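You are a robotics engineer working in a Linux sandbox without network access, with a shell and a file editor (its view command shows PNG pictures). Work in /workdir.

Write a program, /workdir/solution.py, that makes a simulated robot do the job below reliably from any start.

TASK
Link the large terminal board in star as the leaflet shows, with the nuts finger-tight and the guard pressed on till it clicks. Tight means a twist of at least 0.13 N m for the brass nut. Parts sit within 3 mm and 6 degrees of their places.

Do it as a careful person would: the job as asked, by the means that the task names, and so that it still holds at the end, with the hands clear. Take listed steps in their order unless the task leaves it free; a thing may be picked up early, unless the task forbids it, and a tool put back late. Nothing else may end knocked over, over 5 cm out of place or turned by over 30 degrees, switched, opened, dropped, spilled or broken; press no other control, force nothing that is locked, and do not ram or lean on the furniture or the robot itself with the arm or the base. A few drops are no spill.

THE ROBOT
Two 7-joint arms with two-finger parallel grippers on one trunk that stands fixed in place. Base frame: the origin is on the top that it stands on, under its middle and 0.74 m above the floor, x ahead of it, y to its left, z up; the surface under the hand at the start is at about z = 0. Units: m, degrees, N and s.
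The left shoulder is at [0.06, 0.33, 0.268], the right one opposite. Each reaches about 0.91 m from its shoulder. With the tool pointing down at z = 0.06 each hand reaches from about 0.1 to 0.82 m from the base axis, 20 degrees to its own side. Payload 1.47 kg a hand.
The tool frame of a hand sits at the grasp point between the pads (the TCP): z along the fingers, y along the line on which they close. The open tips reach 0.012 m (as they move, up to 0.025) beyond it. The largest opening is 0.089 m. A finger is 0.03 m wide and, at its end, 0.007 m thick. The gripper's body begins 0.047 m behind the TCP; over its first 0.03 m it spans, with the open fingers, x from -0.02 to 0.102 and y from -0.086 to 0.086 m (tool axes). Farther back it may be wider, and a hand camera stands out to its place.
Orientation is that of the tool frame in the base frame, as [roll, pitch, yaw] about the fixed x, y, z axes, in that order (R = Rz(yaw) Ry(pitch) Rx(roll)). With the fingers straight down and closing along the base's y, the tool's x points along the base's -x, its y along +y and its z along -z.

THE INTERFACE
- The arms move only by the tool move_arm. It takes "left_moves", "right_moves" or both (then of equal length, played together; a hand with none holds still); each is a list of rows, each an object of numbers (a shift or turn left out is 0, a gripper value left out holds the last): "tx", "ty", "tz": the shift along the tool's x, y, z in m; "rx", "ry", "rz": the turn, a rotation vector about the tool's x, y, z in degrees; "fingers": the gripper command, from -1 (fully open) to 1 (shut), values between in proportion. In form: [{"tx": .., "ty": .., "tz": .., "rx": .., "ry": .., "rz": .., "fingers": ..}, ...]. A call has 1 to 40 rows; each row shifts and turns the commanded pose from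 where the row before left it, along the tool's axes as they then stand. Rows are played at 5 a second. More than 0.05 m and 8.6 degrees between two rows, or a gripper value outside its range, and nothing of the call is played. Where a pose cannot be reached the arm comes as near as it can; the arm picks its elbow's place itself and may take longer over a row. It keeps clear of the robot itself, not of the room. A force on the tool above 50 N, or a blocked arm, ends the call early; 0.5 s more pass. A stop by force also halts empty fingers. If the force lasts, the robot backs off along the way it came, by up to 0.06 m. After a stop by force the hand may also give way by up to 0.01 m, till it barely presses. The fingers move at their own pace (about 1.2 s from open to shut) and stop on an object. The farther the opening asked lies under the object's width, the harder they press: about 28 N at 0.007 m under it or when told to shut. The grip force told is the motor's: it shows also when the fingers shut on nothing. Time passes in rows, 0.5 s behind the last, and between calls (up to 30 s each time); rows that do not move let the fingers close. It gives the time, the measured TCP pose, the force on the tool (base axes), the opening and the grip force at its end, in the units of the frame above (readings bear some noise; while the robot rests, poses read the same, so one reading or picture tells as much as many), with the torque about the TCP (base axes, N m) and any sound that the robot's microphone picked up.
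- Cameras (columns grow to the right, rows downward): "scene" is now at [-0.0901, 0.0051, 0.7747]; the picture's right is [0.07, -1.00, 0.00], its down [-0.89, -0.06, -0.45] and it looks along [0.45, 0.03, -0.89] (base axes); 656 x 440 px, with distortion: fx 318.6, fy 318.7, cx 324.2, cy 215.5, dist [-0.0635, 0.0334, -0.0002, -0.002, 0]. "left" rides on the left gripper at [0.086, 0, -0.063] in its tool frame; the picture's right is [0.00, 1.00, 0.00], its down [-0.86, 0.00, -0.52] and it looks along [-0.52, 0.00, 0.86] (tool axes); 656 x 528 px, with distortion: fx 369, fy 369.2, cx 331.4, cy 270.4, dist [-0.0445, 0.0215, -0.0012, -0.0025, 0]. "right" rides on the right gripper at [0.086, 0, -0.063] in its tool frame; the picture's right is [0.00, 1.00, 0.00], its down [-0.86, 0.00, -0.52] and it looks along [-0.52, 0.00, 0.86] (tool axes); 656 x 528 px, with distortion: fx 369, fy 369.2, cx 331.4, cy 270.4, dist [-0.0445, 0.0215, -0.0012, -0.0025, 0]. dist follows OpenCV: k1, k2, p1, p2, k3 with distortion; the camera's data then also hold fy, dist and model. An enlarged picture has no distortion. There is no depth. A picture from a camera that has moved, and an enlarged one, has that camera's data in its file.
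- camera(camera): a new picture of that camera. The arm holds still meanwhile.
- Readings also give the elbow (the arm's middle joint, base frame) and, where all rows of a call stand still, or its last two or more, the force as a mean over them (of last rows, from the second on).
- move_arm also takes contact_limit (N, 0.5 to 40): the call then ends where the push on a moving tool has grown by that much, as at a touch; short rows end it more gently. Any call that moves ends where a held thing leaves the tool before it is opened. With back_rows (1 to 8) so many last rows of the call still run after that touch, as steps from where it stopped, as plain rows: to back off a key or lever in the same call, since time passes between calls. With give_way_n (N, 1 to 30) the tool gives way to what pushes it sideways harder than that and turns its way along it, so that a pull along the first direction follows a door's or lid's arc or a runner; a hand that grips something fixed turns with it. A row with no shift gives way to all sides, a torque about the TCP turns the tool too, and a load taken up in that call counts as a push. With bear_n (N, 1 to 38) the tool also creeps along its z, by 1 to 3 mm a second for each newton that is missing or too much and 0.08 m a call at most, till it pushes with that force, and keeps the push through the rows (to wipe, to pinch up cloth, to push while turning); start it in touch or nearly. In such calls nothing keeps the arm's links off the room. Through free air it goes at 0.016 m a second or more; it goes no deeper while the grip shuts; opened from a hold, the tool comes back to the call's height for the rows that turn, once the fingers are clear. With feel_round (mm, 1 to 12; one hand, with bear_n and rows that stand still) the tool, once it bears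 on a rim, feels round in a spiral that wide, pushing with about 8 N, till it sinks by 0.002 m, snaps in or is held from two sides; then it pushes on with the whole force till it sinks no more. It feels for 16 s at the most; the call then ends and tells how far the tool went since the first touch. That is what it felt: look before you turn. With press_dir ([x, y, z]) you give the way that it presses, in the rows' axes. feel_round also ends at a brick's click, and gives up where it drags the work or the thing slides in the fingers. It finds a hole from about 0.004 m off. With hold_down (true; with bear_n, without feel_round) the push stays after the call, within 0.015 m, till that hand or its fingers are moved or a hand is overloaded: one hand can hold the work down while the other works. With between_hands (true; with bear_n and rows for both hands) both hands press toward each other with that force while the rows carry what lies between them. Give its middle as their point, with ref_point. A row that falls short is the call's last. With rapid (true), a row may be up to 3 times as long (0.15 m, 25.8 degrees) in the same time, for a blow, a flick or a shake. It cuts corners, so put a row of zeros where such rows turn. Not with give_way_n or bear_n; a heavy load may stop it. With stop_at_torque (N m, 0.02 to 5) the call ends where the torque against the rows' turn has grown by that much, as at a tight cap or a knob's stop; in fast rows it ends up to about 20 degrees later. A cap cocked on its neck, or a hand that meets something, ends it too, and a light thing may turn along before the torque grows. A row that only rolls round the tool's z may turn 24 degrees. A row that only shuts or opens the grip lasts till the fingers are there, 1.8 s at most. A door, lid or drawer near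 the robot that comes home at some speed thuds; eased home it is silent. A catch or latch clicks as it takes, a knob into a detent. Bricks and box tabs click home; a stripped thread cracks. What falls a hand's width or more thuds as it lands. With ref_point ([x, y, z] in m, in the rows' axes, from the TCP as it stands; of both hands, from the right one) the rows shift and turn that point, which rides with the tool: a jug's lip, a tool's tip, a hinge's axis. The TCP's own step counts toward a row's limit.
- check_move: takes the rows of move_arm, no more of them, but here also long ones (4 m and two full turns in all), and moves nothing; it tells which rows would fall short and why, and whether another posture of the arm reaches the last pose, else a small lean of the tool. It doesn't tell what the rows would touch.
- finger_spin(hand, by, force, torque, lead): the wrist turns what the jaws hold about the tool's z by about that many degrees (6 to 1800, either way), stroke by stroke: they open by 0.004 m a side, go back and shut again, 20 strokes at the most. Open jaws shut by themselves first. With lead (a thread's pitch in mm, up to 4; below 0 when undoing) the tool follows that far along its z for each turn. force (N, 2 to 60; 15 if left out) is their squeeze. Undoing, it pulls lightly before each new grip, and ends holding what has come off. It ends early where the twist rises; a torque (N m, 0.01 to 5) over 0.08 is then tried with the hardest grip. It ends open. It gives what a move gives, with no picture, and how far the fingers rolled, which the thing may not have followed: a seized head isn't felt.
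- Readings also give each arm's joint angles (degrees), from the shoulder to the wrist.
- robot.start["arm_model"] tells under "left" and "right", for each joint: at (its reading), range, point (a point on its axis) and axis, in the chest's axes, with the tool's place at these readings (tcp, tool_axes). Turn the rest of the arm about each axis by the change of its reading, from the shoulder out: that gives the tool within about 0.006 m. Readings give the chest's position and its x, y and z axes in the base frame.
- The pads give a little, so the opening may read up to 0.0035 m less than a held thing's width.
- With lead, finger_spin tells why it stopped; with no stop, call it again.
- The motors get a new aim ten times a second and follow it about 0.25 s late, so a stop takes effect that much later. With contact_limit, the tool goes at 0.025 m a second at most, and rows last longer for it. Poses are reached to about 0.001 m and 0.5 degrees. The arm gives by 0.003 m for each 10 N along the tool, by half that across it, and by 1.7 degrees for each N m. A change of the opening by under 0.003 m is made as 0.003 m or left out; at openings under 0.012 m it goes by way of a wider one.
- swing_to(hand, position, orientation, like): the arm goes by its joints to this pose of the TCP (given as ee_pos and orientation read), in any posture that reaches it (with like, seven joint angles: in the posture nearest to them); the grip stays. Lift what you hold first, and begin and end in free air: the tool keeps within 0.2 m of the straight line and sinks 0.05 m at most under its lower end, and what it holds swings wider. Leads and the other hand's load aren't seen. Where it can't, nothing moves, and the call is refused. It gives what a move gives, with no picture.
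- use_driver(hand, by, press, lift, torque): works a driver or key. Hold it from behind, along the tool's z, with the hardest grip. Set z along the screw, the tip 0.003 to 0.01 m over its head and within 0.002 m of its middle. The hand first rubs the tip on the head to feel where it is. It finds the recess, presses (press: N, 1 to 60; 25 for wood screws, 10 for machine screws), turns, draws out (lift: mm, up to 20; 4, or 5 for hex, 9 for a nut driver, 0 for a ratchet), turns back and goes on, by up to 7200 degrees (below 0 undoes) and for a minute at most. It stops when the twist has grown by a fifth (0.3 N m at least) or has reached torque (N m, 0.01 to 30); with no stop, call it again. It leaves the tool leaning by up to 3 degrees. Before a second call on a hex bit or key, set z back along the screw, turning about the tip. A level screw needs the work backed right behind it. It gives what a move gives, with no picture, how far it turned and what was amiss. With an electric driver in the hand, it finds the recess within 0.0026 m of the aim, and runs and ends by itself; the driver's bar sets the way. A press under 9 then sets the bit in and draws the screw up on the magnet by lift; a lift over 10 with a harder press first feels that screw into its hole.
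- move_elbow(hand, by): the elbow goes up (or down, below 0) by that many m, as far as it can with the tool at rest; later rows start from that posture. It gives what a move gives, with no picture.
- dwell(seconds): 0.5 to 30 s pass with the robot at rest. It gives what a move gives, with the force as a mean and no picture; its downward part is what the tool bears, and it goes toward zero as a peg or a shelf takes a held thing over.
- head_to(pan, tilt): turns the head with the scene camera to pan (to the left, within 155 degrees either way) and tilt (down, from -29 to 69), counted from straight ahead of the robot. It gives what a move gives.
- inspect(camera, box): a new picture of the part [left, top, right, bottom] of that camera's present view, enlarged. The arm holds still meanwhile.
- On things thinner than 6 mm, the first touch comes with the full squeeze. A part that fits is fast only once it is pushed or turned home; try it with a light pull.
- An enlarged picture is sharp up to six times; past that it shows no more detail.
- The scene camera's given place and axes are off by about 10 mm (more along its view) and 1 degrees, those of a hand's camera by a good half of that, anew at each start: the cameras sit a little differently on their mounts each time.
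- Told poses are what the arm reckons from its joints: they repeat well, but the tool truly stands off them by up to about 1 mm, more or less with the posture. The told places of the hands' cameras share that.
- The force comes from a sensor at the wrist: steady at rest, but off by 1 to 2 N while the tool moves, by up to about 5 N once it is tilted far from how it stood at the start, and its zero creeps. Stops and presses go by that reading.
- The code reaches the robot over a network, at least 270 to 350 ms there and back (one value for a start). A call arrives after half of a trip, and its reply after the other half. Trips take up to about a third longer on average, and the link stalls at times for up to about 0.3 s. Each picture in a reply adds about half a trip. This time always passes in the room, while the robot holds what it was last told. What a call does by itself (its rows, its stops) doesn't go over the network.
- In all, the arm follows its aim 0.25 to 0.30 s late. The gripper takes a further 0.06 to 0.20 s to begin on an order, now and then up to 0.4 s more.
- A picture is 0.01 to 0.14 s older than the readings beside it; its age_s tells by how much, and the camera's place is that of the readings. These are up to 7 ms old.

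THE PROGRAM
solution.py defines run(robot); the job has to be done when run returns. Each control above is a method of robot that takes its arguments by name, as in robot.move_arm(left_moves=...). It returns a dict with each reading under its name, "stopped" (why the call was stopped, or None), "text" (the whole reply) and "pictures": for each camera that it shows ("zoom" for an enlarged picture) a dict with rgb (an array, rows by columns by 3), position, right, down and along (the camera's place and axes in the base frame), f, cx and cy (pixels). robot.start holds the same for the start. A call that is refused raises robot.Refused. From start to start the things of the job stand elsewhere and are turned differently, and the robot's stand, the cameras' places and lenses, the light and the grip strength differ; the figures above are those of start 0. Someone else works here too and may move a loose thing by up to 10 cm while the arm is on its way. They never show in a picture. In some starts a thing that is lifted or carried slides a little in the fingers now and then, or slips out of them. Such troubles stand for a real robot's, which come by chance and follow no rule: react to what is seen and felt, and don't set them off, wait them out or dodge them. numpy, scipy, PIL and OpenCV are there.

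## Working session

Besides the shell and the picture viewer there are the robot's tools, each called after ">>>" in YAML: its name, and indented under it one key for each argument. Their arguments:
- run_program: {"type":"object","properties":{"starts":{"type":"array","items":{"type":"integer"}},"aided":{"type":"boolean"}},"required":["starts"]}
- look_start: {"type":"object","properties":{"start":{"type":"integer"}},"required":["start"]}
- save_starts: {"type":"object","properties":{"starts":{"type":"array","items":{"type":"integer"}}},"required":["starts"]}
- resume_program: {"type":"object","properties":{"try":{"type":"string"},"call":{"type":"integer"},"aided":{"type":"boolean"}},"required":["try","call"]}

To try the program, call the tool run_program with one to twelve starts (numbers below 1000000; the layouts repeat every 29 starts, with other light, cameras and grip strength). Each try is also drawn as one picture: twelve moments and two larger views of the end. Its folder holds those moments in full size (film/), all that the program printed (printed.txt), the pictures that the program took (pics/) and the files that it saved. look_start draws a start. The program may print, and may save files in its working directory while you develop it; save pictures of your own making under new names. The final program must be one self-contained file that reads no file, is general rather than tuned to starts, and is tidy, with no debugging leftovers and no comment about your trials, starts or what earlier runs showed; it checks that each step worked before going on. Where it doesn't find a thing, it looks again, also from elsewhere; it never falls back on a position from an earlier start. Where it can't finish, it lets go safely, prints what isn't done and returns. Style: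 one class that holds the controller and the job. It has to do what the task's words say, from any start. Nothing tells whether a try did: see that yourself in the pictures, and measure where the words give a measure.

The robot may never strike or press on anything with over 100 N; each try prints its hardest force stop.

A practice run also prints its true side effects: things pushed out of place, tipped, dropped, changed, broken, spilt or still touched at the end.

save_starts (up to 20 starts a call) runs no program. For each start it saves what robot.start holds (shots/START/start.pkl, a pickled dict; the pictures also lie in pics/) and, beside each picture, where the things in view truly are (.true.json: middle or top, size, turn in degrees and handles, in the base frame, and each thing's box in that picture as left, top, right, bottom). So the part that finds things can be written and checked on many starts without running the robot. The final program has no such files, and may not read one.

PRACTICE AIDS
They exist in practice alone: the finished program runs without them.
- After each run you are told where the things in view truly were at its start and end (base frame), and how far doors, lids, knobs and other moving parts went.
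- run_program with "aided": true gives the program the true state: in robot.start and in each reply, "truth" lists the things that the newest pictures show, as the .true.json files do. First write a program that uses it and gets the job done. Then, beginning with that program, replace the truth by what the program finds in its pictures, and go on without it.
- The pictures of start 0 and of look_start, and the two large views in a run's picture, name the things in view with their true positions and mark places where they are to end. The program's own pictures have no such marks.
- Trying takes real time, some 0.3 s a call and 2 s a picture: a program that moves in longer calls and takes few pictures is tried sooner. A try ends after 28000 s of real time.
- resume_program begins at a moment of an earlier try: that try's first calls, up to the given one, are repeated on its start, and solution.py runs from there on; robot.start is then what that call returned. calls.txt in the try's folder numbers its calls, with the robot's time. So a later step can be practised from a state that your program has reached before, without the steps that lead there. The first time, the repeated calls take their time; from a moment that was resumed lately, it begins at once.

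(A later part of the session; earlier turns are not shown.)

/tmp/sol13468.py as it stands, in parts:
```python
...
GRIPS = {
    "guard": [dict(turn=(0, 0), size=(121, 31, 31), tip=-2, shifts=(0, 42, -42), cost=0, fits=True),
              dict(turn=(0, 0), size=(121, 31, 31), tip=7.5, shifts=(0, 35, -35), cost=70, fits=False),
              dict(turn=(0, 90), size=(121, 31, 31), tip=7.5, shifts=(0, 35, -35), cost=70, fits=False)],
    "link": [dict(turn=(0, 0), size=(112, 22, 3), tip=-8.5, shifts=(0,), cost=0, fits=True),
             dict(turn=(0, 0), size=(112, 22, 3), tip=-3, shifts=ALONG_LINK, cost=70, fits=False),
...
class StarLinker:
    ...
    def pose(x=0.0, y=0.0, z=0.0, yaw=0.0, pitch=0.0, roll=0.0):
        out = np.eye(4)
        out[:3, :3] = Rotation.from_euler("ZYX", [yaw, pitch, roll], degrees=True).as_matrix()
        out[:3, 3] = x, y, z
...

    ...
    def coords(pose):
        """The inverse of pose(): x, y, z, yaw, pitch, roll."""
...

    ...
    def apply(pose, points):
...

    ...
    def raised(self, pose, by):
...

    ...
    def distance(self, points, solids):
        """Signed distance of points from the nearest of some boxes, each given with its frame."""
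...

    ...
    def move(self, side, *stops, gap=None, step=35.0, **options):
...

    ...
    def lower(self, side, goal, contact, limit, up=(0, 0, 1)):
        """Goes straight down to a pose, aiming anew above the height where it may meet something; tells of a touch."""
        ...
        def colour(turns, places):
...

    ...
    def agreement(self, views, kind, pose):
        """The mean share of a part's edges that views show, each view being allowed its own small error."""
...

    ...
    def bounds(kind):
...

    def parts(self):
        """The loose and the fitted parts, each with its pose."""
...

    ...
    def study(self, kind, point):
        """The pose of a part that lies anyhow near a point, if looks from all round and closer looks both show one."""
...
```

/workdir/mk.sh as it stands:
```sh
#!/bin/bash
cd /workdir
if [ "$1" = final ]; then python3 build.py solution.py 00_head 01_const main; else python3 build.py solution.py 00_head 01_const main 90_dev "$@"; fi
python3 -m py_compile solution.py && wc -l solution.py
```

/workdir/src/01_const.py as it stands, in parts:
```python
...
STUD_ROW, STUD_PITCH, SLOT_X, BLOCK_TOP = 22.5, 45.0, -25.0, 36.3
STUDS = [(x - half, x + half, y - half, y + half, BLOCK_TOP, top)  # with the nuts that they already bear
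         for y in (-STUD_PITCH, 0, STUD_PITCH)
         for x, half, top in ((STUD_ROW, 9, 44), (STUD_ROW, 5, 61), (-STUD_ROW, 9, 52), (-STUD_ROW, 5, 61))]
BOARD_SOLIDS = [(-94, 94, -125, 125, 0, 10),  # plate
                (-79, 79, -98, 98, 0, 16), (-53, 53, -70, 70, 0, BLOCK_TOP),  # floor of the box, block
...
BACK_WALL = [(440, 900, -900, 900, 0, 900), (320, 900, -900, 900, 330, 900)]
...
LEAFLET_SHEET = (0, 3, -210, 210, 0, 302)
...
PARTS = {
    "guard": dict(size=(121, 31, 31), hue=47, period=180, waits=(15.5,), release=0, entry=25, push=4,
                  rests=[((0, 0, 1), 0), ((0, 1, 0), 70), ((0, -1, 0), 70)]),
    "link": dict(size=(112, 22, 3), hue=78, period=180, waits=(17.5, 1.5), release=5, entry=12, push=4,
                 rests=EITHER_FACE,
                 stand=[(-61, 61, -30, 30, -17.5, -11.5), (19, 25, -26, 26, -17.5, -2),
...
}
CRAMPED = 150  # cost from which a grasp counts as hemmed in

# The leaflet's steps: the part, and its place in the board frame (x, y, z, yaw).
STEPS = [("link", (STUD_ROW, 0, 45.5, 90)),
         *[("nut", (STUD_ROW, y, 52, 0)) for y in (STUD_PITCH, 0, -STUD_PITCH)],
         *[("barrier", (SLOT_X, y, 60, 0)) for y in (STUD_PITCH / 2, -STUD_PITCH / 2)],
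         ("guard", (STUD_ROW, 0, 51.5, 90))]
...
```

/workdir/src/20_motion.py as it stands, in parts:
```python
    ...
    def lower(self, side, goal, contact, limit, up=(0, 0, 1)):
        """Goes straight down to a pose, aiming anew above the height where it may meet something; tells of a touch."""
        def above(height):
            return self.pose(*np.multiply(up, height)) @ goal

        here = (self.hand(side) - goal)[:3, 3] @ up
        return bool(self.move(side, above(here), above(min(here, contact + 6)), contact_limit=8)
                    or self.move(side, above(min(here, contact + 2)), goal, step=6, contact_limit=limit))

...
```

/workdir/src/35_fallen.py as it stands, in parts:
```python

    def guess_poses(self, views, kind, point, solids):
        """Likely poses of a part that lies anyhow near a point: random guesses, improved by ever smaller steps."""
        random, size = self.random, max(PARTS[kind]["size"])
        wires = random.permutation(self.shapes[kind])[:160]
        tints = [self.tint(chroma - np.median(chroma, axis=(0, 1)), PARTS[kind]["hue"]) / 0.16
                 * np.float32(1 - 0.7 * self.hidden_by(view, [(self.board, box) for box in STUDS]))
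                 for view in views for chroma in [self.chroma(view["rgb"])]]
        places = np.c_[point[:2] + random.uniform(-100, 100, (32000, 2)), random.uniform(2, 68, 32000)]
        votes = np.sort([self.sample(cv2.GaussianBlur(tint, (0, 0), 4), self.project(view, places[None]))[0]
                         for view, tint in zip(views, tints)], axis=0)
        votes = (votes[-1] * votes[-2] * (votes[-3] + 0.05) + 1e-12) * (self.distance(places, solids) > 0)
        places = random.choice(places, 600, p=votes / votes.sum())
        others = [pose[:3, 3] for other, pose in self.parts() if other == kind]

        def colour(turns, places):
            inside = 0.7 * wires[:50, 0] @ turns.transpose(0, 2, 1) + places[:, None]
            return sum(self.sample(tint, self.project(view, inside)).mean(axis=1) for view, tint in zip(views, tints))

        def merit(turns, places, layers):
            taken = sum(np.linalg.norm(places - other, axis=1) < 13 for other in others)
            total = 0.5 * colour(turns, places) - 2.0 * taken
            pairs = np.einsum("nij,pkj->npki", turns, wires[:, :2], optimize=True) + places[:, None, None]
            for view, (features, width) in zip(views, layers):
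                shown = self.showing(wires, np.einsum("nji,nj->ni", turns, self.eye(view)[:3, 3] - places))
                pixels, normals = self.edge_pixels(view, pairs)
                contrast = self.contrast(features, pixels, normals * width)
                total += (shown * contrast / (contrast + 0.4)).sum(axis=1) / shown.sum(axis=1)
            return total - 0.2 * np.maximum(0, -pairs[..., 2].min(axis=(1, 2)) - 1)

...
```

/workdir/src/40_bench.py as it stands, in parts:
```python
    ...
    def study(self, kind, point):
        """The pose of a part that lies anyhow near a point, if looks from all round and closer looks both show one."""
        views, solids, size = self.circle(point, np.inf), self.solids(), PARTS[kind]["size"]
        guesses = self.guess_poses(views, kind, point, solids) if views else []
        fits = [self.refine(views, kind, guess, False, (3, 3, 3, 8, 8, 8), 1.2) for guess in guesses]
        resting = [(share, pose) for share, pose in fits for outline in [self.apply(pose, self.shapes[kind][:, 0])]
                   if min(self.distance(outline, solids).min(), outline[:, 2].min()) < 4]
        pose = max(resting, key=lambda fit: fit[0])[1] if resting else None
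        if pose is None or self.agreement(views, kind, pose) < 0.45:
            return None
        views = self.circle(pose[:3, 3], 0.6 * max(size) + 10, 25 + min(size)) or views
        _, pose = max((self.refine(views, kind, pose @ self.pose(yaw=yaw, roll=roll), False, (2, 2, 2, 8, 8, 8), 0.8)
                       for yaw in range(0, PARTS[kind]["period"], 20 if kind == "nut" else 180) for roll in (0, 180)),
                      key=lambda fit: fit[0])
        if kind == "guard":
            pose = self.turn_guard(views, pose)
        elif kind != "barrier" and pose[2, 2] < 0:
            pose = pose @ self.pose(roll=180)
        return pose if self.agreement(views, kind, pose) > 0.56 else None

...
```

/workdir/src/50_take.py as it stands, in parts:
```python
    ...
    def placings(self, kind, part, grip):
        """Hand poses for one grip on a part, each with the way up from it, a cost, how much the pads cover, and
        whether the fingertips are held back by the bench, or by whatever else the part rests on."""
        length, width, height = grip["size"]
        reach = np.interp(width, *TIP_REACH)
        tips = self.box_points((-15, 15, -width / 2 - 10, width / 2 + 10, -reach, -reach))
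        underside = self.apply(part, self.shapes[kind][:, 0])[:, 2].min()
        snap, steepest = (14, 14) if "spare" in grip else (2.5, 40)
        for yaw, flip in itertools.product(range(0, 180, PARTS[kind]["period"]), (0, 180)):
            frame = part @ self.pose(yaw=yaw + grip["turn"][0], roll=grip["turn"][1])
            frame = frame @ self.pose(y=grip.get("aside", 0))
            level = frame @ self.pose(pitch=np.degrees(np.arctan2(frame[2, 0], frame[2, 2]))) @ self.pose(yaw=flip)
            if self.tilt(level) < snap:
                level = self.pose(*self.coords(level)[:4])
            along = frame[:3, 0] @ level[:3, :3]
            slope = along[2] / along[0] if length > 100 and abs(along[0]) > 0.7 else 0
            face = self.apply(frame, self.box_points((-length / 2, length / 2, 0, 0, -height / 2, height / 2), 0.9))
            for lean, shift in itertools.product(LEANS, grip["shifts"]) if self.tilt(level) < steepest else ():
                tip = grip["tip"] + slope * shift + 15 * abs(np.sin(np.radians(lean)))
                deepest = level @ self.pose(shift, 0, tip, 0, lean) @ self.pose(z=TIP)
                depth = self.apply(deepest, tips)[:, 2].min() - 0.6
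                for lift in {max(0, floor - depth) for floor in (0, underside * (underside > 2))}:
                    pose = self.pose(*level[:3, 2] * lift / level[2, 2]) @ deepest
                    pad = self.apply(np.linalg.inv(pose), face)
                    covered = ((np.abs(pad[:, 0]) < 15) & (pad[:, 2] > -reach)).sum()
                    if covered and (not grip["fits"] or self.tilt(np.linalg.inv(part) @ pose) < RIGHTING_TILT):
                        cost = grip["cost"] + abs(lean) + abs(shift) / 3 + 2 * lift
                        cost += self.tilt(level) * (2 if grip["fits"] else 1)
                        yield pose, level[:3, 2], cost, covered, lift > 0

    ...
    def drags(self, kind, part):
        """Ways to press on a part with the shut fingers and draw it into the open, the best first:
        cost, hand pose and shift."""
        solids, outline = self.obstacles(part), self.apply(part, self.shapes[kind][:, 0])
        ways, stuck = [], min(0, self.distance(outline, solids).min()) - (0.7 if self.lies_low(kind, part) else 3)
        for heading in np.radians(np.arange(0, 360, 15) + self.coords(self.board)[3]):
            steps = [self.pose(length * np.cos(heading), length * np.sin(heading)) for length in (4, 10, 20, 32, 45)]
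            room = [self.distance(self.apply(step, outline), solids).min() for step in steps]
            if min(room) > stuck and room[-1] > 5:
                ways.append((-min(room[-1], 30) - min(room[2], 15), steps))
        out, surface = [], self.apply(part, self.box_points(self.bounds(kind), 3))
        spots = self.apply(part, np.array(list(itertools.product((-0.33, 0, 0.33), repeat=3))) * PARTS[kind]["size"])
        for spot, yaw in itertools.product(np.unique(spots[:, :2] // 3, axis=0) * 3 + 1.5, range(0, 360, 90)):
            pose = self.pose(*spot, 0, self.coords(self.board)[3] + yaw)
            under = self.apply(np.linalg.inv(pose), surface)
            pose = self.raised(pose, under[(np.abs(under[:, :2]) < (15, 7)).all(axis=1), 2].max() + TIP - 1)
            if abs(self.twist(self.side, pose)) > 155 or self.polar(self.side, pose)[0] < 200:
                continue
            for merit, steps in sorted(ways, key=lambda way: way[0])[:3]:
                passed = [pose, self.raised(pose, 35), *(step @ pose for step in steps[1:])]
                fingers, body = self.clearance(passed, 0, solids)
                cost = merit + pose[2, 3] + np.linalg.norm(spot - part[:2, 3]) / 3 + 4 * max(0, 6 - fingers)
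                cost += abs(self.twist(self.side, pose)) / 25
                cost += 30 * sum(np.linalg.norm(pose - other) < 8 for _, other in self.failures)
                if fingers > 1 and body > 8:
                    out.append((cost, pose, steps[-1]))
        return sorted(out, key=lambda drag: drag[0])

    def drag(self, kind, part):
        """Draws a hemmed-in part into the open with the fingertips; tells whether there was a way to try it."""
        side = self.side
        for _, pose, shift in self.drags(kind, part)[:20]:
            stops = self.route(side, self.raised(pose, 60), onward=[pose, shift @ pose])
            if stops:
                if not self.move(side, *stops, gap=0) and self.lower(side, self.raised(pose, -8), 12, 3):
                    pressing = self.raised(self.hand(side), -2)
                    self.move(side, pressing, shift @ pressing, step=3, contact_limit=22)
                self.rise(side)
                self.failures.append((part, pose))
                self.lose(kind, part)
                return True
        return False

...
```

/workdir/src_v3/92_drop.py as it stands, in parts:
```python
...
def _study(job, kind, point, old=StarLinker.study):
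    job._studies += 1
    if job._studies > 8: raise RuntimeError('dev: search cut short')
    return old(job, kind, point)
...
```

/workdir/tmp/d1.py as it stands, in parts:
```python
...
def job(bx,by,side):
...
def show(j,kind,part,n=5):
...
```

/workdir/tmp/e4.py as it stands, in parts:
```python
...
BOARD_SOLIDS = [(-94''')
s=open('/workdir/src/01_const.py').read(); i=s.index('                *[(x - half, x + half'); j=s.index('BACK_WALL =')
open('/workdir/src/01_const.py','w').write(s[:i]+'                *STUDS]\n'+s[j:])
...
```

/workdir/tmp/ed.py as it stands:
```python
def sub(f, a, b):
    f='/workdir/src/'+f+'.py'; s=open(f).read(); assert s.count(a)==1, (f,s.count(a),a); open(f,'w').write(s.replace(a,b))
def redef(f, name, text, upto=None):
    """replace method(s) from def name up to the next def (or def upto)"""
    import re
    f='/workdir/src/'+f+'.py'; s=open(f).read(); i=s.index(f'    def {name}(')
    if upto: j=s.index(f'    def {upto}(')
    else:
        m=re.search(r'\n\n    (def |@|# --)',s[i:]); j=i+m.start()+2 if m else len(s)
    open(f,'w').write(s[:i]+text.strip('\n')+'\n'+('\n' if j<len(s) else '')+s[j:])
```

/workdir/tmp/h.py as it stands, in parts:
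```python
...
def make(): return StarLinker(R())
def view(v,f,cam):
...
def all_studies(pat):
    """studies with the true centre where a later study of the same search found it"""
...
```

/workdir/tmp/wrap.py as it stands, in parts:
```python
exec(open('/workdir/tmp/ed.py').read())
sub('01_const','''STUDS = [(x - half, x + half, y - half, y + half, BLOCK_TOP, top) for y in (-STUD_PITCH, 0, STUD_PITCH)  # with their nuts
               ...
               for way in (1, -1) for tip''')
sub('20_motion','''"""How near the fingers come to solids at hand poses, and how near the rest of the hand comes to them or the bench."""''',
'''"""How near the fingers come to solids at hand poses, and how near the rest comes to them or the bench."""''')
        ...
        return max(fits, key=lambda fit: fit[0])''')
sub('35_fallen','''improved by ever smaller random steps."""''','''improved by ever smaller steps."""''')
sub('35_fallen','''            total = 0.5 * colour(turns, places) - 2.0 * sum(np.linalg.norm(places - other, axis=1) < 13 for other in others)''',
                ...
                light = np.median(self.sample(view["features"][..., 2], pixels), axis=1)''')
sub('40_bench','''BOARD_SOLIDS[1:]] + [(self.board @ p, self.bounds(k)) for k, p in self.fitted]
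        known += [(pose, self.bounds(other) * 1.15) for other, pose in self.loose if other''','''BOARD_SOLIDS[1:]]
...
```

View /workdir/tmp/o.png

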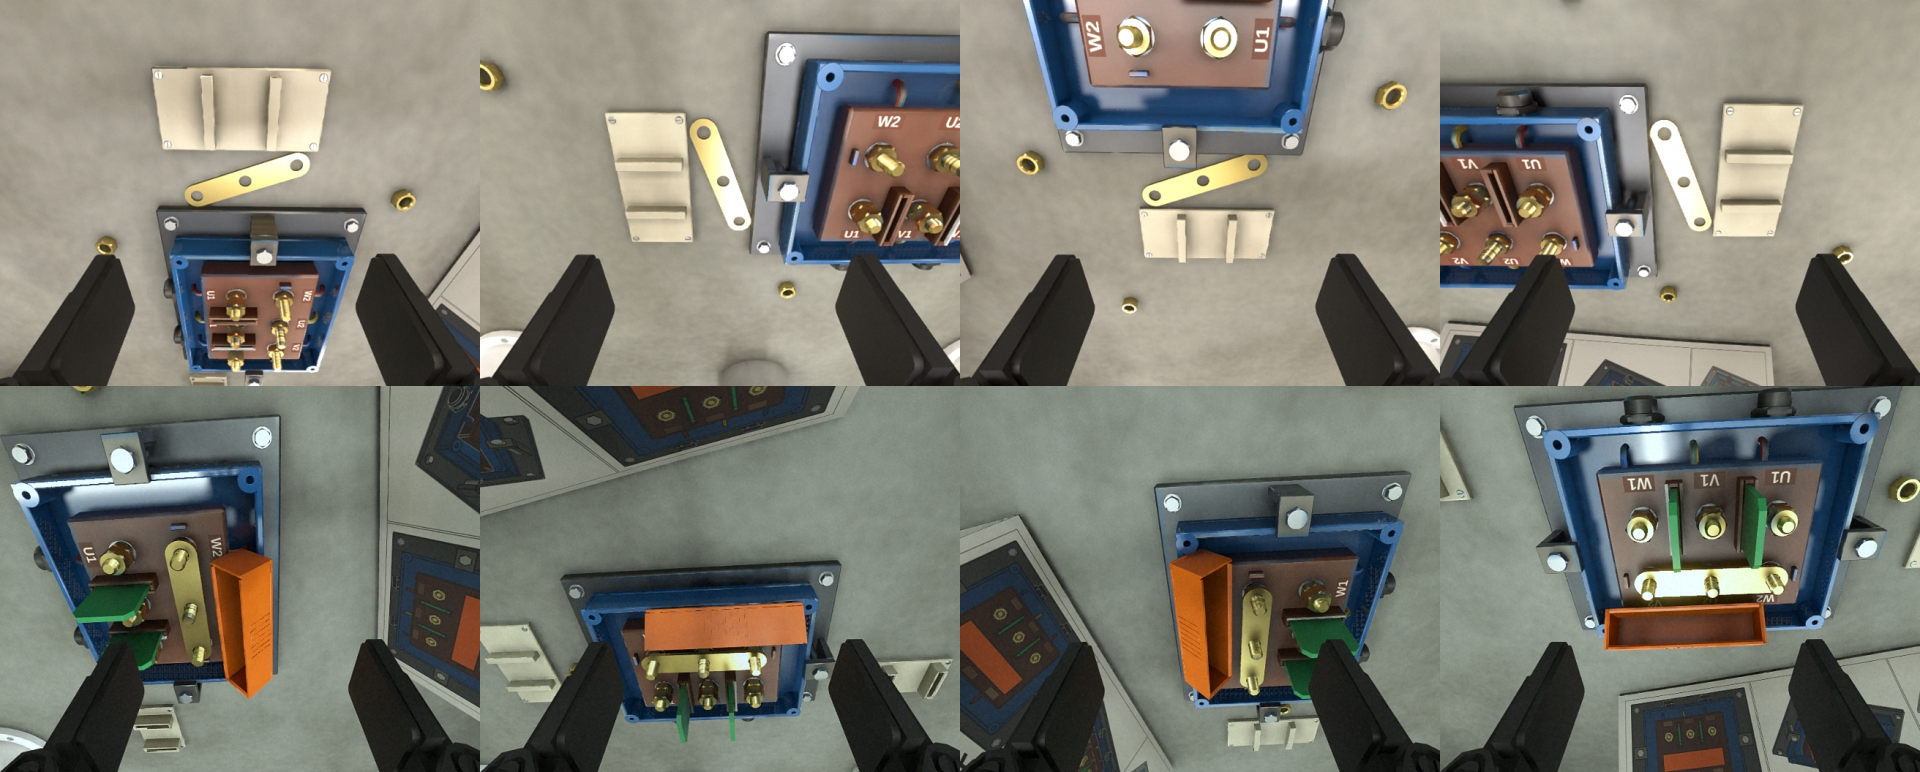

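```bash
cd /workdir; sed -n 480,490p runs/033_start268/log.txt | cut -c1-330; sed -n 508,518p runs/033_start268/log.txt | cut -c1-330;  sed -n 538,546p runs/033_start268/log.txt | cut -c1-330; cat tmp/h.py; cat tmp/d1.py
```

```text
  #446 inspect {'camera': 'right', 'box': [163, 187, 525, 478]}
< study = [ 423.3  -69.9   48.   -89.9    0.1 -138.8] err [ 0.3  1.1 -1. ] yaw 0.1 tilt 139 q [0.72, 0.76] (12.2s)
< plan_grasp guard =  none (0.0s)
< drags 216 81 [409.5 -70.5  86.5 -89.9   0.    0. ] [45.  0.]
  #448 t902 move_arm r [13]  [410.1 -70.  145.9 -89.9  -0.4  -0.2] F [-0.4  0.5 -0.8] g0.0 
  #449 t905 move_arm r [3] {'contact_limit': 8} [408.4 -70.7  96.7 -89.8   0.1  -0.1] F [-0.4  0.8 -0.4] g0.0 
  #450 t906 move_arm r [4] {'contact_limit': 3} [410.  -70.3  78.5 -90.3   0.1  -0.1] F [-0.5  0.8 -0.2] g0.0 
  #451 t908 move_arm r [3]  [410.  -71.  150.1 -90.3   0.2  -0.1] F [-0.4  0.6 -0.6] g0.0 
> study guard [423.3 -69.9  48. ]
  #453 t913 move_arm r [13]  [393.9 -64.8 149.5  -9.3   0.    0.1] F [-0.6  0.3 -0.4] g88.8 
  #454 camera {'camera': 'right'}
  #479 inspect {'camera': 'right', 'box': [163, 188, 524, 479]}
< study = [423.2 -69.7  48.2  90.1  -0.1 138.8] err [ 0.2  1.3 -0.8] yaw 0.1 tilt 139 q [0.76, 0.75] (12.8s)
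< plan_grasp guard =  none (0.0s)
< drags 216 82 [436.5 -70.5  87.7 -89.9   0.    0. ] [45.  0.]
  #481 t971 move_arm r [13]  [437.9 -71.  147.4 -90.1  -0.3  -0.1] F [-0.1  0.6 -0.3] g0.0 
  #482 t974 move_arm r [3] {'contact_limit': 8} [435.  -69.8  98.3 -90.    0.2  -0.1] F [-0.5  0.6 -0.7] g0.0 
  #483 t975 move_arm r [4] {'contact_limit': 3} [437.5 -70.1  86.6 -89.9   0.    0. ] F [-0.3  0.6 -0.2] g0.0 ["stopped in row 4 (right hand): the force on the tool changed by as much as was asked; the commanded pose now lies on the row's line, as far along as the tool got"]
  #484 t980 move_arm r [16] {'contact_limit': 22} [482.7 -70.4  84.5 -89.9   0.    0.1] F [-0.5  0.9 -0.2] g0.0 
  #485 t981 move_arm r [2]  [482.1 -70.7 149.9 -89.9   0.    0.1] F [-0.4  0.5 -0.6] g0.0 
> study guard [423.2 -69.7  48.2]
  #487 t986 move_arm r [13]  [393.9 -65.2 149.6  -9.3  -0.3  -0.1] F [-0.5  0.8 -0.5] g88.8 
< study = [ 423.1  -69.9   48.3  -89.9    0.1 -137.7] err [0.1 1.1 0.3] yaw 0.1 tilt 138 q [0.77, 0.76] (13.2s)
< plan_grasp guard =  none (0.0s)
< drags 240 84 [ 424.5  -70.5   94.2 -179.9    0.     0. ] [45.  0.]
  #515 t1047 move_arm r [24]  [424.2 -71.  154.  179.8  -0.3   0.4] F [-0.5  0.7 -0.3] g0.0 
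  #516 t1050 move_arm r [3] {'contact_limit': 8} [424.3 -70.5 104.4 179.9   0.3  -0.3] F [-0.4  0.5 -0.6] g0.0 
  #517 t1052 move_arm r [4] {'contact_limit': 3} [ 425.4  -70.5   94.5 -179.6   -0.3    0.2] F [-0.6  0.9  0.5] g0.0 ["stopped in row 4 (right hand): the force on the tool changed by as much as was asked; the commanded pose now lies on the row's line, as far along as the tool got"]
  #518 t1056 move_arm r [16] {'contact_limit': 22} [ 470.1  -70.7   92.3 -179.6   -0.3    0.1] F [-0.5  0.4 -0.6] g0.0 
  #519 t1057 move_arm r [2]  [ 470.1  -70.5  150.4 -179.6   -0.2    0.1] F [-0.3  0.7 -0.6] g0.0 
> study guard [423.1 -69.9  48.3]
import sys,pickle,cv2,time,re,json,os,glob,numpy as np
sys.path.insert(0,'/workdir'); import build
np.set_printoptions(precision=1,suppress=True,linewidth=200)
src=''.join(build.expand(n) for n in ('00_head','01_const','main'))
open(f'/tmp/sol{os.getpid()}.py','w').write(src); exec(compile(src,f'/tmp/sol{os.getpid()}.py','exec'))
START=pickle.load(open(glob.glob('/workdir/shots/*/start.pkl')[0],'rb'))
class R:
    start=START
    class Refused(Exception): pass
    def camera(s,camera): return {'pictures':{camera:s.pic}}
    def inspect(s,camera,box): return {'pictures':{'zoom':s.pic}}
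    def check_move(s,**k): return {'text':'every row is in reach'}
def make(): return StarLinker(R())
def view(v,f,cam):
    j=json.load(open(f[:-4]+'.json')); j['rgb']=cv2.imread(f)[:,:,::-1]; v.robot.pic=j; return v.look(cam)
def nums(s): return np.array([float(x) for x in s.split()])
def walk(v,run):
    """yields (line no, line, pictures so far) keeping board and mounts up to date"""
    L=open(run+'/log.txt').read().split('\n'); pics=sorted(glob.glob(run+'/pics/*.png'),key=lambda f:int(os.path.basename(f).split('_')[0]))[3:]
    got=[]; sides=iter(('left','right')); v.step=-1
    for n,l in enumerate(L):
        m=re.match(r'< calibrate.*board \[(.*?)\] mount \[(.*?)\]',l)
        if m: v.board=v.pose(*nums(m[1])); v.mount_error[next(sides)]=v.pose(*nums(m[2]))
        m=re.match(r'< fix_board.*board \[(.*?)\]',l)
        if m: v.board=v.pose(*nums(m[1]))
        m=re.match(r"  #\d+ (camera|inspect) \{'camera': '(\w+)'",l)
        if m:
            if len(got)>=len(pics): return
            got.append((pics[len(got)],m[2],m[1]))
        if l.startswith('> fit'): v.step+=1
        yield n,l,got
def overlay(v,vw,kind,pose,pad=0.75,rest=True,txt=''):
    P=v.edge_pairs(vw,kind,pose,rest)[:,0]; uv=v.project(vw,v.apply(pose,P)); c=(uv.max(0)+uv.min(0))/2; h=int(np.ptp(uv,axis=0).max()*pad)+4
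    k=160/h; M=np.array([[k,0,160-k*c[0]],[0,k,160-k*c[1]]]); im=cv2.warpAffine(vw['rgb'],M,(320,320),flags=cv2.INTER_CUBIC).clip(0,255).astype(np.uint8)
    for p in uv@M[:,:2].T+M[:,2]: cv2.circle(im,(int(round(p[0])),int(round(p[1]))),1,(255,0,255),-1)
    cv2.putText(im,txt,(3,14),0,.45,(255,255,0),1); return im
def mont(ims,cols,out,w=320,h=320):
    ims=[cv2.resize(np.uint8(np.clip(i,0,255))[:,:,::-1],(w,h),interpolation=cv2.INTER_AREA) for i in ims]
    while len(ims)%cols: ims.append(np.zeros_like(ims[0]))
    cv2.imwrite(out,np.vstack([np.hstack(ims[i:i+cols]) for i in range(0,len(ims),cols)]))
def all_studies(pat):
    """studies with the true centre where a later study of the same search found it"""
    v=make(); out=[]
    for run in sorted(glob.glob(f'/workdir/runs/{pat}')):
        if not os.path.exists(run+'/log.txt'): continue
        cur=None; open_=[]
        for n,l,got in walk(v,run):
            m=re.match(r'> study (\w+) \[(.*?)\]',l)
            if m: cur=dict(kind=m[1],point=nums(m[2]),k=len(got),name=f'{os.path.basename(run)}:{n}',board=v.board.copy(),mount=dict(v.mount_error),true=None,step=v.step)
            if l.startswith('> pick') or l.startswith('< take') or l.startswith('< drags'): open_=[]
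            if l.startswith('< study') and cur:
                cur['pics']=[g for g in got[cur['k']:] if g[2]=='camera'][:4]
                m=re.match(r'< study = \[(.*?)\] err \[(.*?)\] yaw (\S+) tilt (\S+)',l); cur['found']=bool(m); open_.append(cur); out.append(cur)
                if m:
                    for o in open_: o['true']=nums(m[1])[:3]-nums(m[2]); o['pose']=v.pose(*nums(m[1]))
                cur=None
    return out
exec(open('/workdir/tmp/h.py').read())
def job(bx,by,side):
    j=make(); j.board=j.pose(bx,by); j.side=side
    j.stands=[('link',j.pose(bx-20,by+210,17.5))]+[('barrier',j.pose(bx-65,by-y,30)) for y in (202,258)]
    j.hand=lambda s: j.around(side,400,0,150)
    return j
def show(j,kind,part,n=5):
    t=time.time(); G=j.grasps(kind,part,j.side); print(kind,len(G))
    for g in G[:n]: print('  ',kind,'%.0f'%g['cost'],'grip',GRIPS[kind].index(g['grip']),g['gap'],g['grounded'],j.coords(g['pose']),np.array(j.clearance([g['pose']],g['gap'],j.obstacles(part))))
    D=j.drags(kind,part); print('  drags',len(D),*([D[0][0],j.coords(D[0][1]),D[0][2][:2,3]] if D else []),'(%.1fs)'%(time.time()-t))
if __name__=='__main__':
    j=job(360,-100,'left'); p=j.pose(352.9,36.2,34.3,-106.4,-36.4,11); show(j,'link',p)
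    for g in GRIPS['link'][:3]: print([(round(c[2]),c[3]) for c in j.placings('link',p,g)][:12])
    j=job(360,-99,'right'); j.fitted=[(k,j.pose(*p)) for k,p in STEPS[:5]]; show(j,'barrier',j.pose(300.9,-94.7,46.2,-155.3,16,82.5))
```

```bash
cd /workdir; cat > tmp/e5.py <<'E'
exec(open('/workdir/tmp/ed.py').read())
s=open('/workdir/src/01_const.py').read()
i=s.index('STUDS = ['); j=s.index('BOARD_SOLIDS')
open('/workdir/src/01_const.py','w').write(s[:i]+'''STUD_NUTS = [(x - 9, x + 9, y - 9, y + 9, BLOCK_TOP, top)  # the nuts that the studs already bear
             for y in (-STUD_PITCH, 0, STUD_PITCH) for x, top in ((STUD_ROW, 44), (-STUD_ROW, 52))]
STUDS = STUD_NUTS + [(x - 5, x + 5, y - 5, y + 5, BLOCK_TOP, 61)
                     for y in (-STUD_PITCH, 0, STUD_PITCH) for x in (STUD_ROW, -STUD_ROW)]
'''+s[j:])
sub('35_fallen','''        others = [pose[:3, 3] for other, pose in self.parts() if other == kind]
''','')
sub('35_fallen','''            taken = sum(np.linalg.norm(places - other, axis=1) < 13 for other in others)
            total = 0.5 * colour(turns, places) - 2.0 * taken
''','''            total = 0.5 * colour(turns, places) - 2.0 * self.mistaken(kind, places)
''')
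sub('35_fallen','''    def guess_poses(''','''    def mistaken(self, kind, places):
        """Whether places for a lost part's middle lie at another part of its kind, be that waiting or on the board."""
        twins = [(pose, self.bounds(kind)) for other, pose in self.parts() if other == kind]
        twins += [(self.board, box) for box in STUD_NUTS if kind == "nut"]
        return self.distance(places, twins) < PARTS[kind]["size"][1] / 3

    def guess_poses(''')
sub('40_bench','''                   if min(self.distance(outline, solids).min(), outline[:, 2].min()) < 4]''',
'''                   if min(self.distance(outline, solids).min(), outline[:, 2].min()) < 4
                   and not self.mistaken(kind, pose[:3, 3])]''')
sub('40_bench','''        return pose if self.agreement(views, kind, pose) > 0.56 else None''',
'''        return pose if self.agreement(views, kind, pose) > 0.56 and not self.mistaken(kind, pose[:3, 3]) else None''')
sub('50_take','''        for heading in np.radians(np.arange(0, 360, 15) + self.coords(self.board)[3]):
            steps = [self.pose(length * np.cos(heading), length * np.sin(heading)) for length in (4, 10, 20, 32, 45)]
            room = [self.distance(self.apply(step, outline), solids).min() for step in steps]
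            if min(room) > stuck and room[-1] > 5:
                ways.append((-min(room[-1], 30) - min(room[2], 15), steps))
''','''        for heading in np.radians(np.arange(0, 360, 15) + self.coords(self.board)[3]):
            steps = [self.pose(length * np.cos(heading), length * np.sin(heading)) for length in DRAG_STEPS]
            room = [self.distance(self.apply(step, outline), solids).min() for step in steps]
            ends = [i for i, length in enumerate(DRAG_STEPS) if length >= 45 and room[i] > 5 and min(room[:i]) > stuck]
            for end in ends[:1]:
                ways.append((DRAG_STEPS[end] - 45 - min(room[end], 30) - min(room[2], 15), steps[:end + 1]))
''')
sub('01_const','''CRAMPED = 150  # cost from which a grasp counts as hemmed in
''','''CRAMPED = 150  # cost from which a grasp counts as hemmed in
DRAG_STEPS = (4, 10, 20, 32, 45, 62, 80, 100, 120)  # stations on the way along which such a part is drawn clear
''')
sub('50_take','''                if not self.move(side, *stops, gap=0) and self.lower(side, self.raised(pose, -8), 12, 3):
''','''                if not self.move(side, *stops, gap=0):
                    self.lower(side, self.raised(pose, -8), 12, 3)
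''')
sub('50_take','''(14, 14) if "spare" in grip else (2.5, 40)''','''(14, 14) if "spare" in grip else (2.5, 51 if kind == "guard" else 40)''')
sub('20_motion','goal, step=6, contact_limit=limit)','goal, step=4, contact_limit=limit)')
E
python3 tmp/e5.py; cat > tmp/d5.py <<'E'
exec(open('/workdir/tmp/d1.py').read().split("if __name__")[0])
j=job(360,-100,'left'); show(j,'link',j.pose(344.4,52.1,2.2,20.4,0,0),2)
j=job(360,-50,'right'); j.fitted=[(k,j.pose(*p)) for k,p in STEPS[:6]]; j.furniture=[(j.pose(360),b) for b in BACK_WALL]+[(j.pose(621,65,133,11,29)@j.pose(z=-151),LEAFLET_SHEET)]
for r in (-138.8,-133.5,-128): show(j,'guard',j.pose(423.3,-69.9,48,-89.9,0.1,r),4)
j=job(210,0,'right'); show(j,'barrier',j.pose(62,-5,20,-156,90,0),3)
print(j.mistaken('link',np.zeros((5,3))), j.mistaken('nut',np.array([210+22.5,0,40])))
E
python3 tmp/d5.py; ls -t tmp/*.py | head -30
```

```text
link 40
   link 337 grip 1 27 True [ 376.3   64.    25.8 -159.6    0.     0. ] [-0.8 20.9]
   link 342 grip 1 27 True [376.3  64.   25.8  20.4   0.    0. ] [-0.8 20.8]
  drags 24 97.86459703430282 [343.5  52.5  27.7  90.    0.    0. ] [-120.    0.] (2.3s)
guard 54
   guard 417 grip 2 43 False [ 450.1 -111.3   71.3 -101.2    9.8  -49.8] [4.6 5.9]
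   guard 419 grip 2 43 False [ 450.1  -76.3   71.4 -101.2    9.8  -49.8] [ 4.5 -0.8]
   guard 423 grip 2 43 False [ 450.   -41.3   71.5 -101.2    9.8  -49.8] [ 4.4 -0.7]
   guard 424 grip 2 43 False [ 450.1 -111.3   71.3   78.8   -9.8   49.8] [4.6 5.9]
  drags 216 81.82105132309049 [409.5 -70.5  86.5 -90.    0.    0. ] [45.  0.] (7.6s)
guard 54
   guard 159 grip 2 43 False [ 447.8 -111.3   73.7 -100.3   10.8  -44.5] [ 5.6 30.9]
   guard 159 grip 2 43 False [ 447.8  -76.3   73.8 -100.3   10.8  -44.5] [ 5.6 25.1]
   guard 161 grip 2 43 False [ 445.7 -104.8   71.5  -89.8    0.   -43.5] [ 5.6 18.7]
   guard 165 grip 2 43 False [445.7 -69.8  71.6 -89.8   0.  -43.5] [ 5.5 12.9]
  drags 216 83.10886696613971 [409.5 -70.5  85.8 -90.    0.    0. ] [45.  0.] (7.9s)
guard 18
   guard 112 grip 2 43 False [443.3 -69.8  73.6 -89.8   0.  -38. ] [ 7.  41.8]
   guard 118 grip 2 43 False [443.3 -69.8  73.6  90.2   0.   38. ] [ 7.  41.8]
   guard 124 grip 2 43 False [443.2 -34.8  73.7 -89.8   0.  -38. ] [ 7.  36.1]
   guard 124 grip 2 43 False [ 443.4 -104.8   73.5  -89.8    0.   -38. ] [ 7.  47.6]
  drags 240 84.3601391454985 [436.5 -70.5  86.8 -90.    0.    0. ] [45.  0.] (8.2s)
barrier 94
   barrier 1387 grip 2 16 False [  78.9    2.5   60.  -156.   -15.     0. ] [-5.9 -5.7]
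   barrier 1393 grip 2 9 False [  78.9    2.5   60.  -156.   -15.     0. ] [-6.  -5.7]
   barrier 1402 grip 2 16 False [78.9  2.5 60.  24.  15.   0. ] [-5.9 -9. ]
  drags 0 (3.0s)
False True
tmp/d5.py
tmp/e5.py
tmp/wrap.py
tmp/before.py
tmp/d3.py
tmp/e6.py
tmp/d2.py
tmp/d1.py
tmp/show.py
tmp/ev.py
tmp/gr.py
tmp/g3.py
tmp/g2.py
tmp/e4.py
tmp/g1.py
tmp/e3.py
tmp/sa.py
tmp/e2.py
tmp/e1.py
tmp/lay.py
tmp/tilted.py
tmp/bench.py
tmp/gb.py
tmp/h.py
tmp/e30.py
tmp/p2.py
tmp/p3.py
tmp/plan.py
tmp/slips.py
tmp/stand.py
```

```bash
cd /workdir; sed -n 566,580p runs/033_start268/log.txt | cut -c1-250; cat > tmp/d5.py <<'E'
exec(open('/workdir/tmp/d1.py').read().split("if __name__")[0])
GRIPS['barrier'].append(dict(turn=(0,0), size=(40,4,48), tip=-3, shifts=(0,12,-12), cost=110, fits=False))
j=job(210,0,'right'); show(j,'barrier',j.pose(62,-5,20,-156,90,0),3)
j=job(210,0,'left'); show(j,'barrier',j.pose(62,-5,20,-156,90,0),3)
E
python3 tmp/d5.py; head -30 tmp/d3.py; head -30 tmp/g3.py
```

```text
  #547 inspect {'camera': 'right', 'box': [163, 188, 528, 482]}
< study = [ 423.   -69.3   47.7  -89.9    0.2 -128.2] err [ 0.   0.7 -0.3] yaw 0.1 tilt 128 q [0.74, 0.73] (13.1s)
  #548 t1118 move_arm r [26]  [ 127.5 -601.8  358.2  104.1   -0.4   -0.1] F [-0.4  0.6 -0.7] g88.8 
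  #549 t1125 swing_to r []  [ 159.2 -727.7  359.8  104.1    0.1   -0.1] F [-0.5  0.5 -0.4] g88.8 
  #550 t1129 swing_to l []  [ 127.8  602.   360.  -103.9    0.1    0.1] F [-1.6  0.3  0.4] g88.8 
  #551 t1134 move_arm l [19]  [312.6 210.5 359.5 154.9  -0.1  -0.2] F [-1.3 -0.4  0.5] g88.8 
  #552 t1141 move_arm l [19]  [ 127.7  602.6  359.4 -103.8   -0.1    0.1] F [-1.6 -0.7  1.2] g88.8 
  #553 t1145 swing_to l []  [ 159.4  727.7  359.6 -104.1   -0.1   -0.2] F [-1.7 -0.4  1.1] g88.8 
  #554 t1150 swing_to r []  [ 127.8 -601.5  359.7  103.8   -0.1   -0.1] F [-0.5  0.5 -0.8] g88.8 
  #555 t1154 move_arm r [19]  [ 312.5 -210.8  358.6 -154.9   -0.1    0.4] F [-0.3  0.7 -0.4] g88.8 
  #556 t1162 move_arm r [19]  [ 127.9 -602.4  359.1  103.9   -0.4   -0.1] F [-1.   0.7 -0.3] g88.8 
  #557 t1166 swing_to r []  [ 159.2 -727.6  360.2  104.     0.    -0.1] F [-0.6  0.9 -0.6] g88.8 
  #558 t1170 swing_to l []  [ 127.7  601.9  360.1 -104.     0.     0.1] F [-1.9  0.5  1.3] g88.8 
  #559 t1175 move_arm l [19]  [313.2 212.  359.1 154.9  -0.2  -0.1] F [-1.7  0.3  0.6] g88.8 
< plan_grasp guard =  none (10.2s)
barrier 202
   barrier 1223 grip 5 9 False [  83.7    4.7   46.1 -156.   -28.     0. ] [ 7.8 -5. ]
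   barrier 1230 grip 5 9 False [91.   7.9 44.2 24.  52.  -0. ] [8.4 2.7]
   barrier 1238 grip 5 9 False [83.7  4.7 46.1 24.  28.   0. ] [ 7.8 -8.3]
  drags 0 (4.9s)
barrier 198
   barrier 1226 grip 5 9 False [91.   7.9 44.2 24.  52.  -0. ] [8.4 2.7]
   barrier 1227 grip 5 9 False [  83.7    4.7   46.1 -156.   -28.     0. ] [ 7.8 -5. ]
   barrier 1234 grip 5 9 False [83.7  4.7 46.1 24.  28.   0. ] [ 7.8 -8.3]
  drags 0 (4.7s)
__name__='x'; exec(open('/workdir/tmp/d1.py').read())
S=pickle.load(open('/workdir/tmp/S.pkl','rb'))+all_studies('031*'); seen=[]; sel=[]
for s in S:
    if s['found'] and not any(k==s['kind'] and np.linalg.norm(t-s['true'])<4 for k,t in seen): seen.append((s['kind'],s['true'])); sel.append(s)
n=0
for s in sel[int(sys.argv[1])::2]:
    bx,by=s['board'][:2,3]; j=job(bx,by,'left'); j.board=s['board']; part=s['pose']; kind=s['kind']
    if j.distance(part[:3,3],j.solids())>70: continue
    j.fitted=[(k,j.pose(*p)) for k,p in STEPS[:s['step']]]; n+=1
    j.side=j.sides_near(part,0)[0]; G=j.grasps(kind,part,j.side); c=min([g['cost'] for g in G],default=999)
    if c>=CRAMPED:
        D=j.drags(kind,part); print(s['name'],kind,j.coords(np.linalg.inv(j.board)@part),'%.0f'%c,'drags',len(D),flush=True)
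print(n)
exec(open('/workdir/tmp/h.py').read())
import inspect,textwrap
S=pickle.load(open('/workdir/tmp/S.pkl','rb')); v=make()
base=textwrap.dedent(inspect.getsource(StarLinker.guess_poses))
def block(c): return c.replace("return total - 0.2 * np.maximum(0, -pairs[..., 2].min(axis=(1, 2)) - 1)","rim = pairs[:, :60, 0]\n        return total + 0.2 * np.minimum(0, np.minimum(rim[..., 2], self.box_distance(rim, self.board, BOARD_SOLIDS[2])).min(axis=1) + 1)")
def stages(c,txt): return c.replace("for blur in (1.2 + size / 40, 1.4, 0.7):","for blur, keep in "+txt+":").replace("[:len(score) // 4]","[:keep]")
V={'block':block(base),
 'block+late':stages(block(base),"((1.2 + size / 40, 400), (1.2 + size / 200, 40), (0.7, 9))"),
 'block+fine':stages(block(base),"((1.2 + size / 80, 200), (1.4, 40), (0.7, 9))"),
 'block+4':stages(block(base),"((1.2 + size / 40, 350), (1.2 + size / 100, 100), (1.2, 30), (0.7, 9))")}
for name in list(V)[int(sys.argv[1])::2]:
  exec(V[name])
  for s in S:
    if s['name'] in ('030_start250:77','030_start245:89','021_start166:76'):
        v.board=s['board']; v.mount_error=s['mount']; views=[view(v,f,c) for f,c,_ in s['pics']]; out=[]
        for seed in range(4):
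            v.random=np.random.default_rng(seed); t=time.process_time()
            G=guess_poses(v,views,s['kind'],s['point'],v.solids())
            fits=[v.refine(views,s['kind'],g,False,(3,3,3,8,8,8),1.2) for g in G]
            sh,p=max(fits,key=lambda f:f[0]); out.append('%s%.2f'%('+' if np.linalg.norm(p[:3,3]-s['true'])<6 else '-',sh))
        print(name,s['name'],out,'%.1fs'%(time.process_time()-t),flush=True)
```

```bash
cd /workdir; cat > tmp/m1.py <<'E'
exec(open('/workdir/tmp/h.py').read())
v=make()
for s in all_studies('033_start270'):
    if s['kind']=='barrier' and s['step']==5:
        v.board=s['board']; v.mount_error=s['mount']; v.fitted=[(k,v.pose(*p)) for k,p in STEPS[:5]]
        views=[view(v,f,c) for f,c,_ in s['pics']]; v.circle=lambda *a: views
        p=v.study('barrier',s['point']); print(s['name'],s['point'],s['found'] and v.coords(s['pose']), None if p is None else v.coords(p),flush=True)
E
python3 tmp/m1.py; sed -i "s/^DROPS = .*/DROPS = {'link': 0, 'nut': 1, 'barrier': 2, 'guard': 1}/; s/job._studies > 8/job._studies > 12/" src/92_drop.py; ./mk.sh 92_drop
```

```text
1643 solution.py
```

```bash
cd /workdir; sed -i "s/s\['step'\]==5/s['step']==2/" tmp/m1.py; python3 tmp/m1.py
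```

```text
033_start270:345 [ 144.4 -257.7   30. ] [ 145.1 -257.2   30.4    0.1   -0.2   -0.1] None
033_start270:418 [ 165.7 -162.3  181. ] False None
033_start270:435 [210.5  60.3  -0.1] False None
033_start270:447 [210.7 -59.7  -0.1] [ 184.3   22.5   71.1 -179.6   -1.2 -179.4] None
033_start270:478 [184.3  22.5  71.1] [ 184.5   22.2   71.4 -179.1   -1.8    0.1] None
```

```bash
cd /workdir; sed -i "s/        views=\[view/        v.stands=[('barrier',v.pose(144.4,-257.7,30))]\n        views=[view/; s/s\['step'\]==2/s['step']==2 and s['name'].endswith('345')/" tmp/m1.py; python3 tmp/m1.py
```

```text
033_start270:345 [ 144.4 -257.7   30. ] [ 145.1 -257.2   30.4    0.1   -0.2   -0.1] [ 144.8 -256.5   29.4   -0.8   -0.7    1.8]
```

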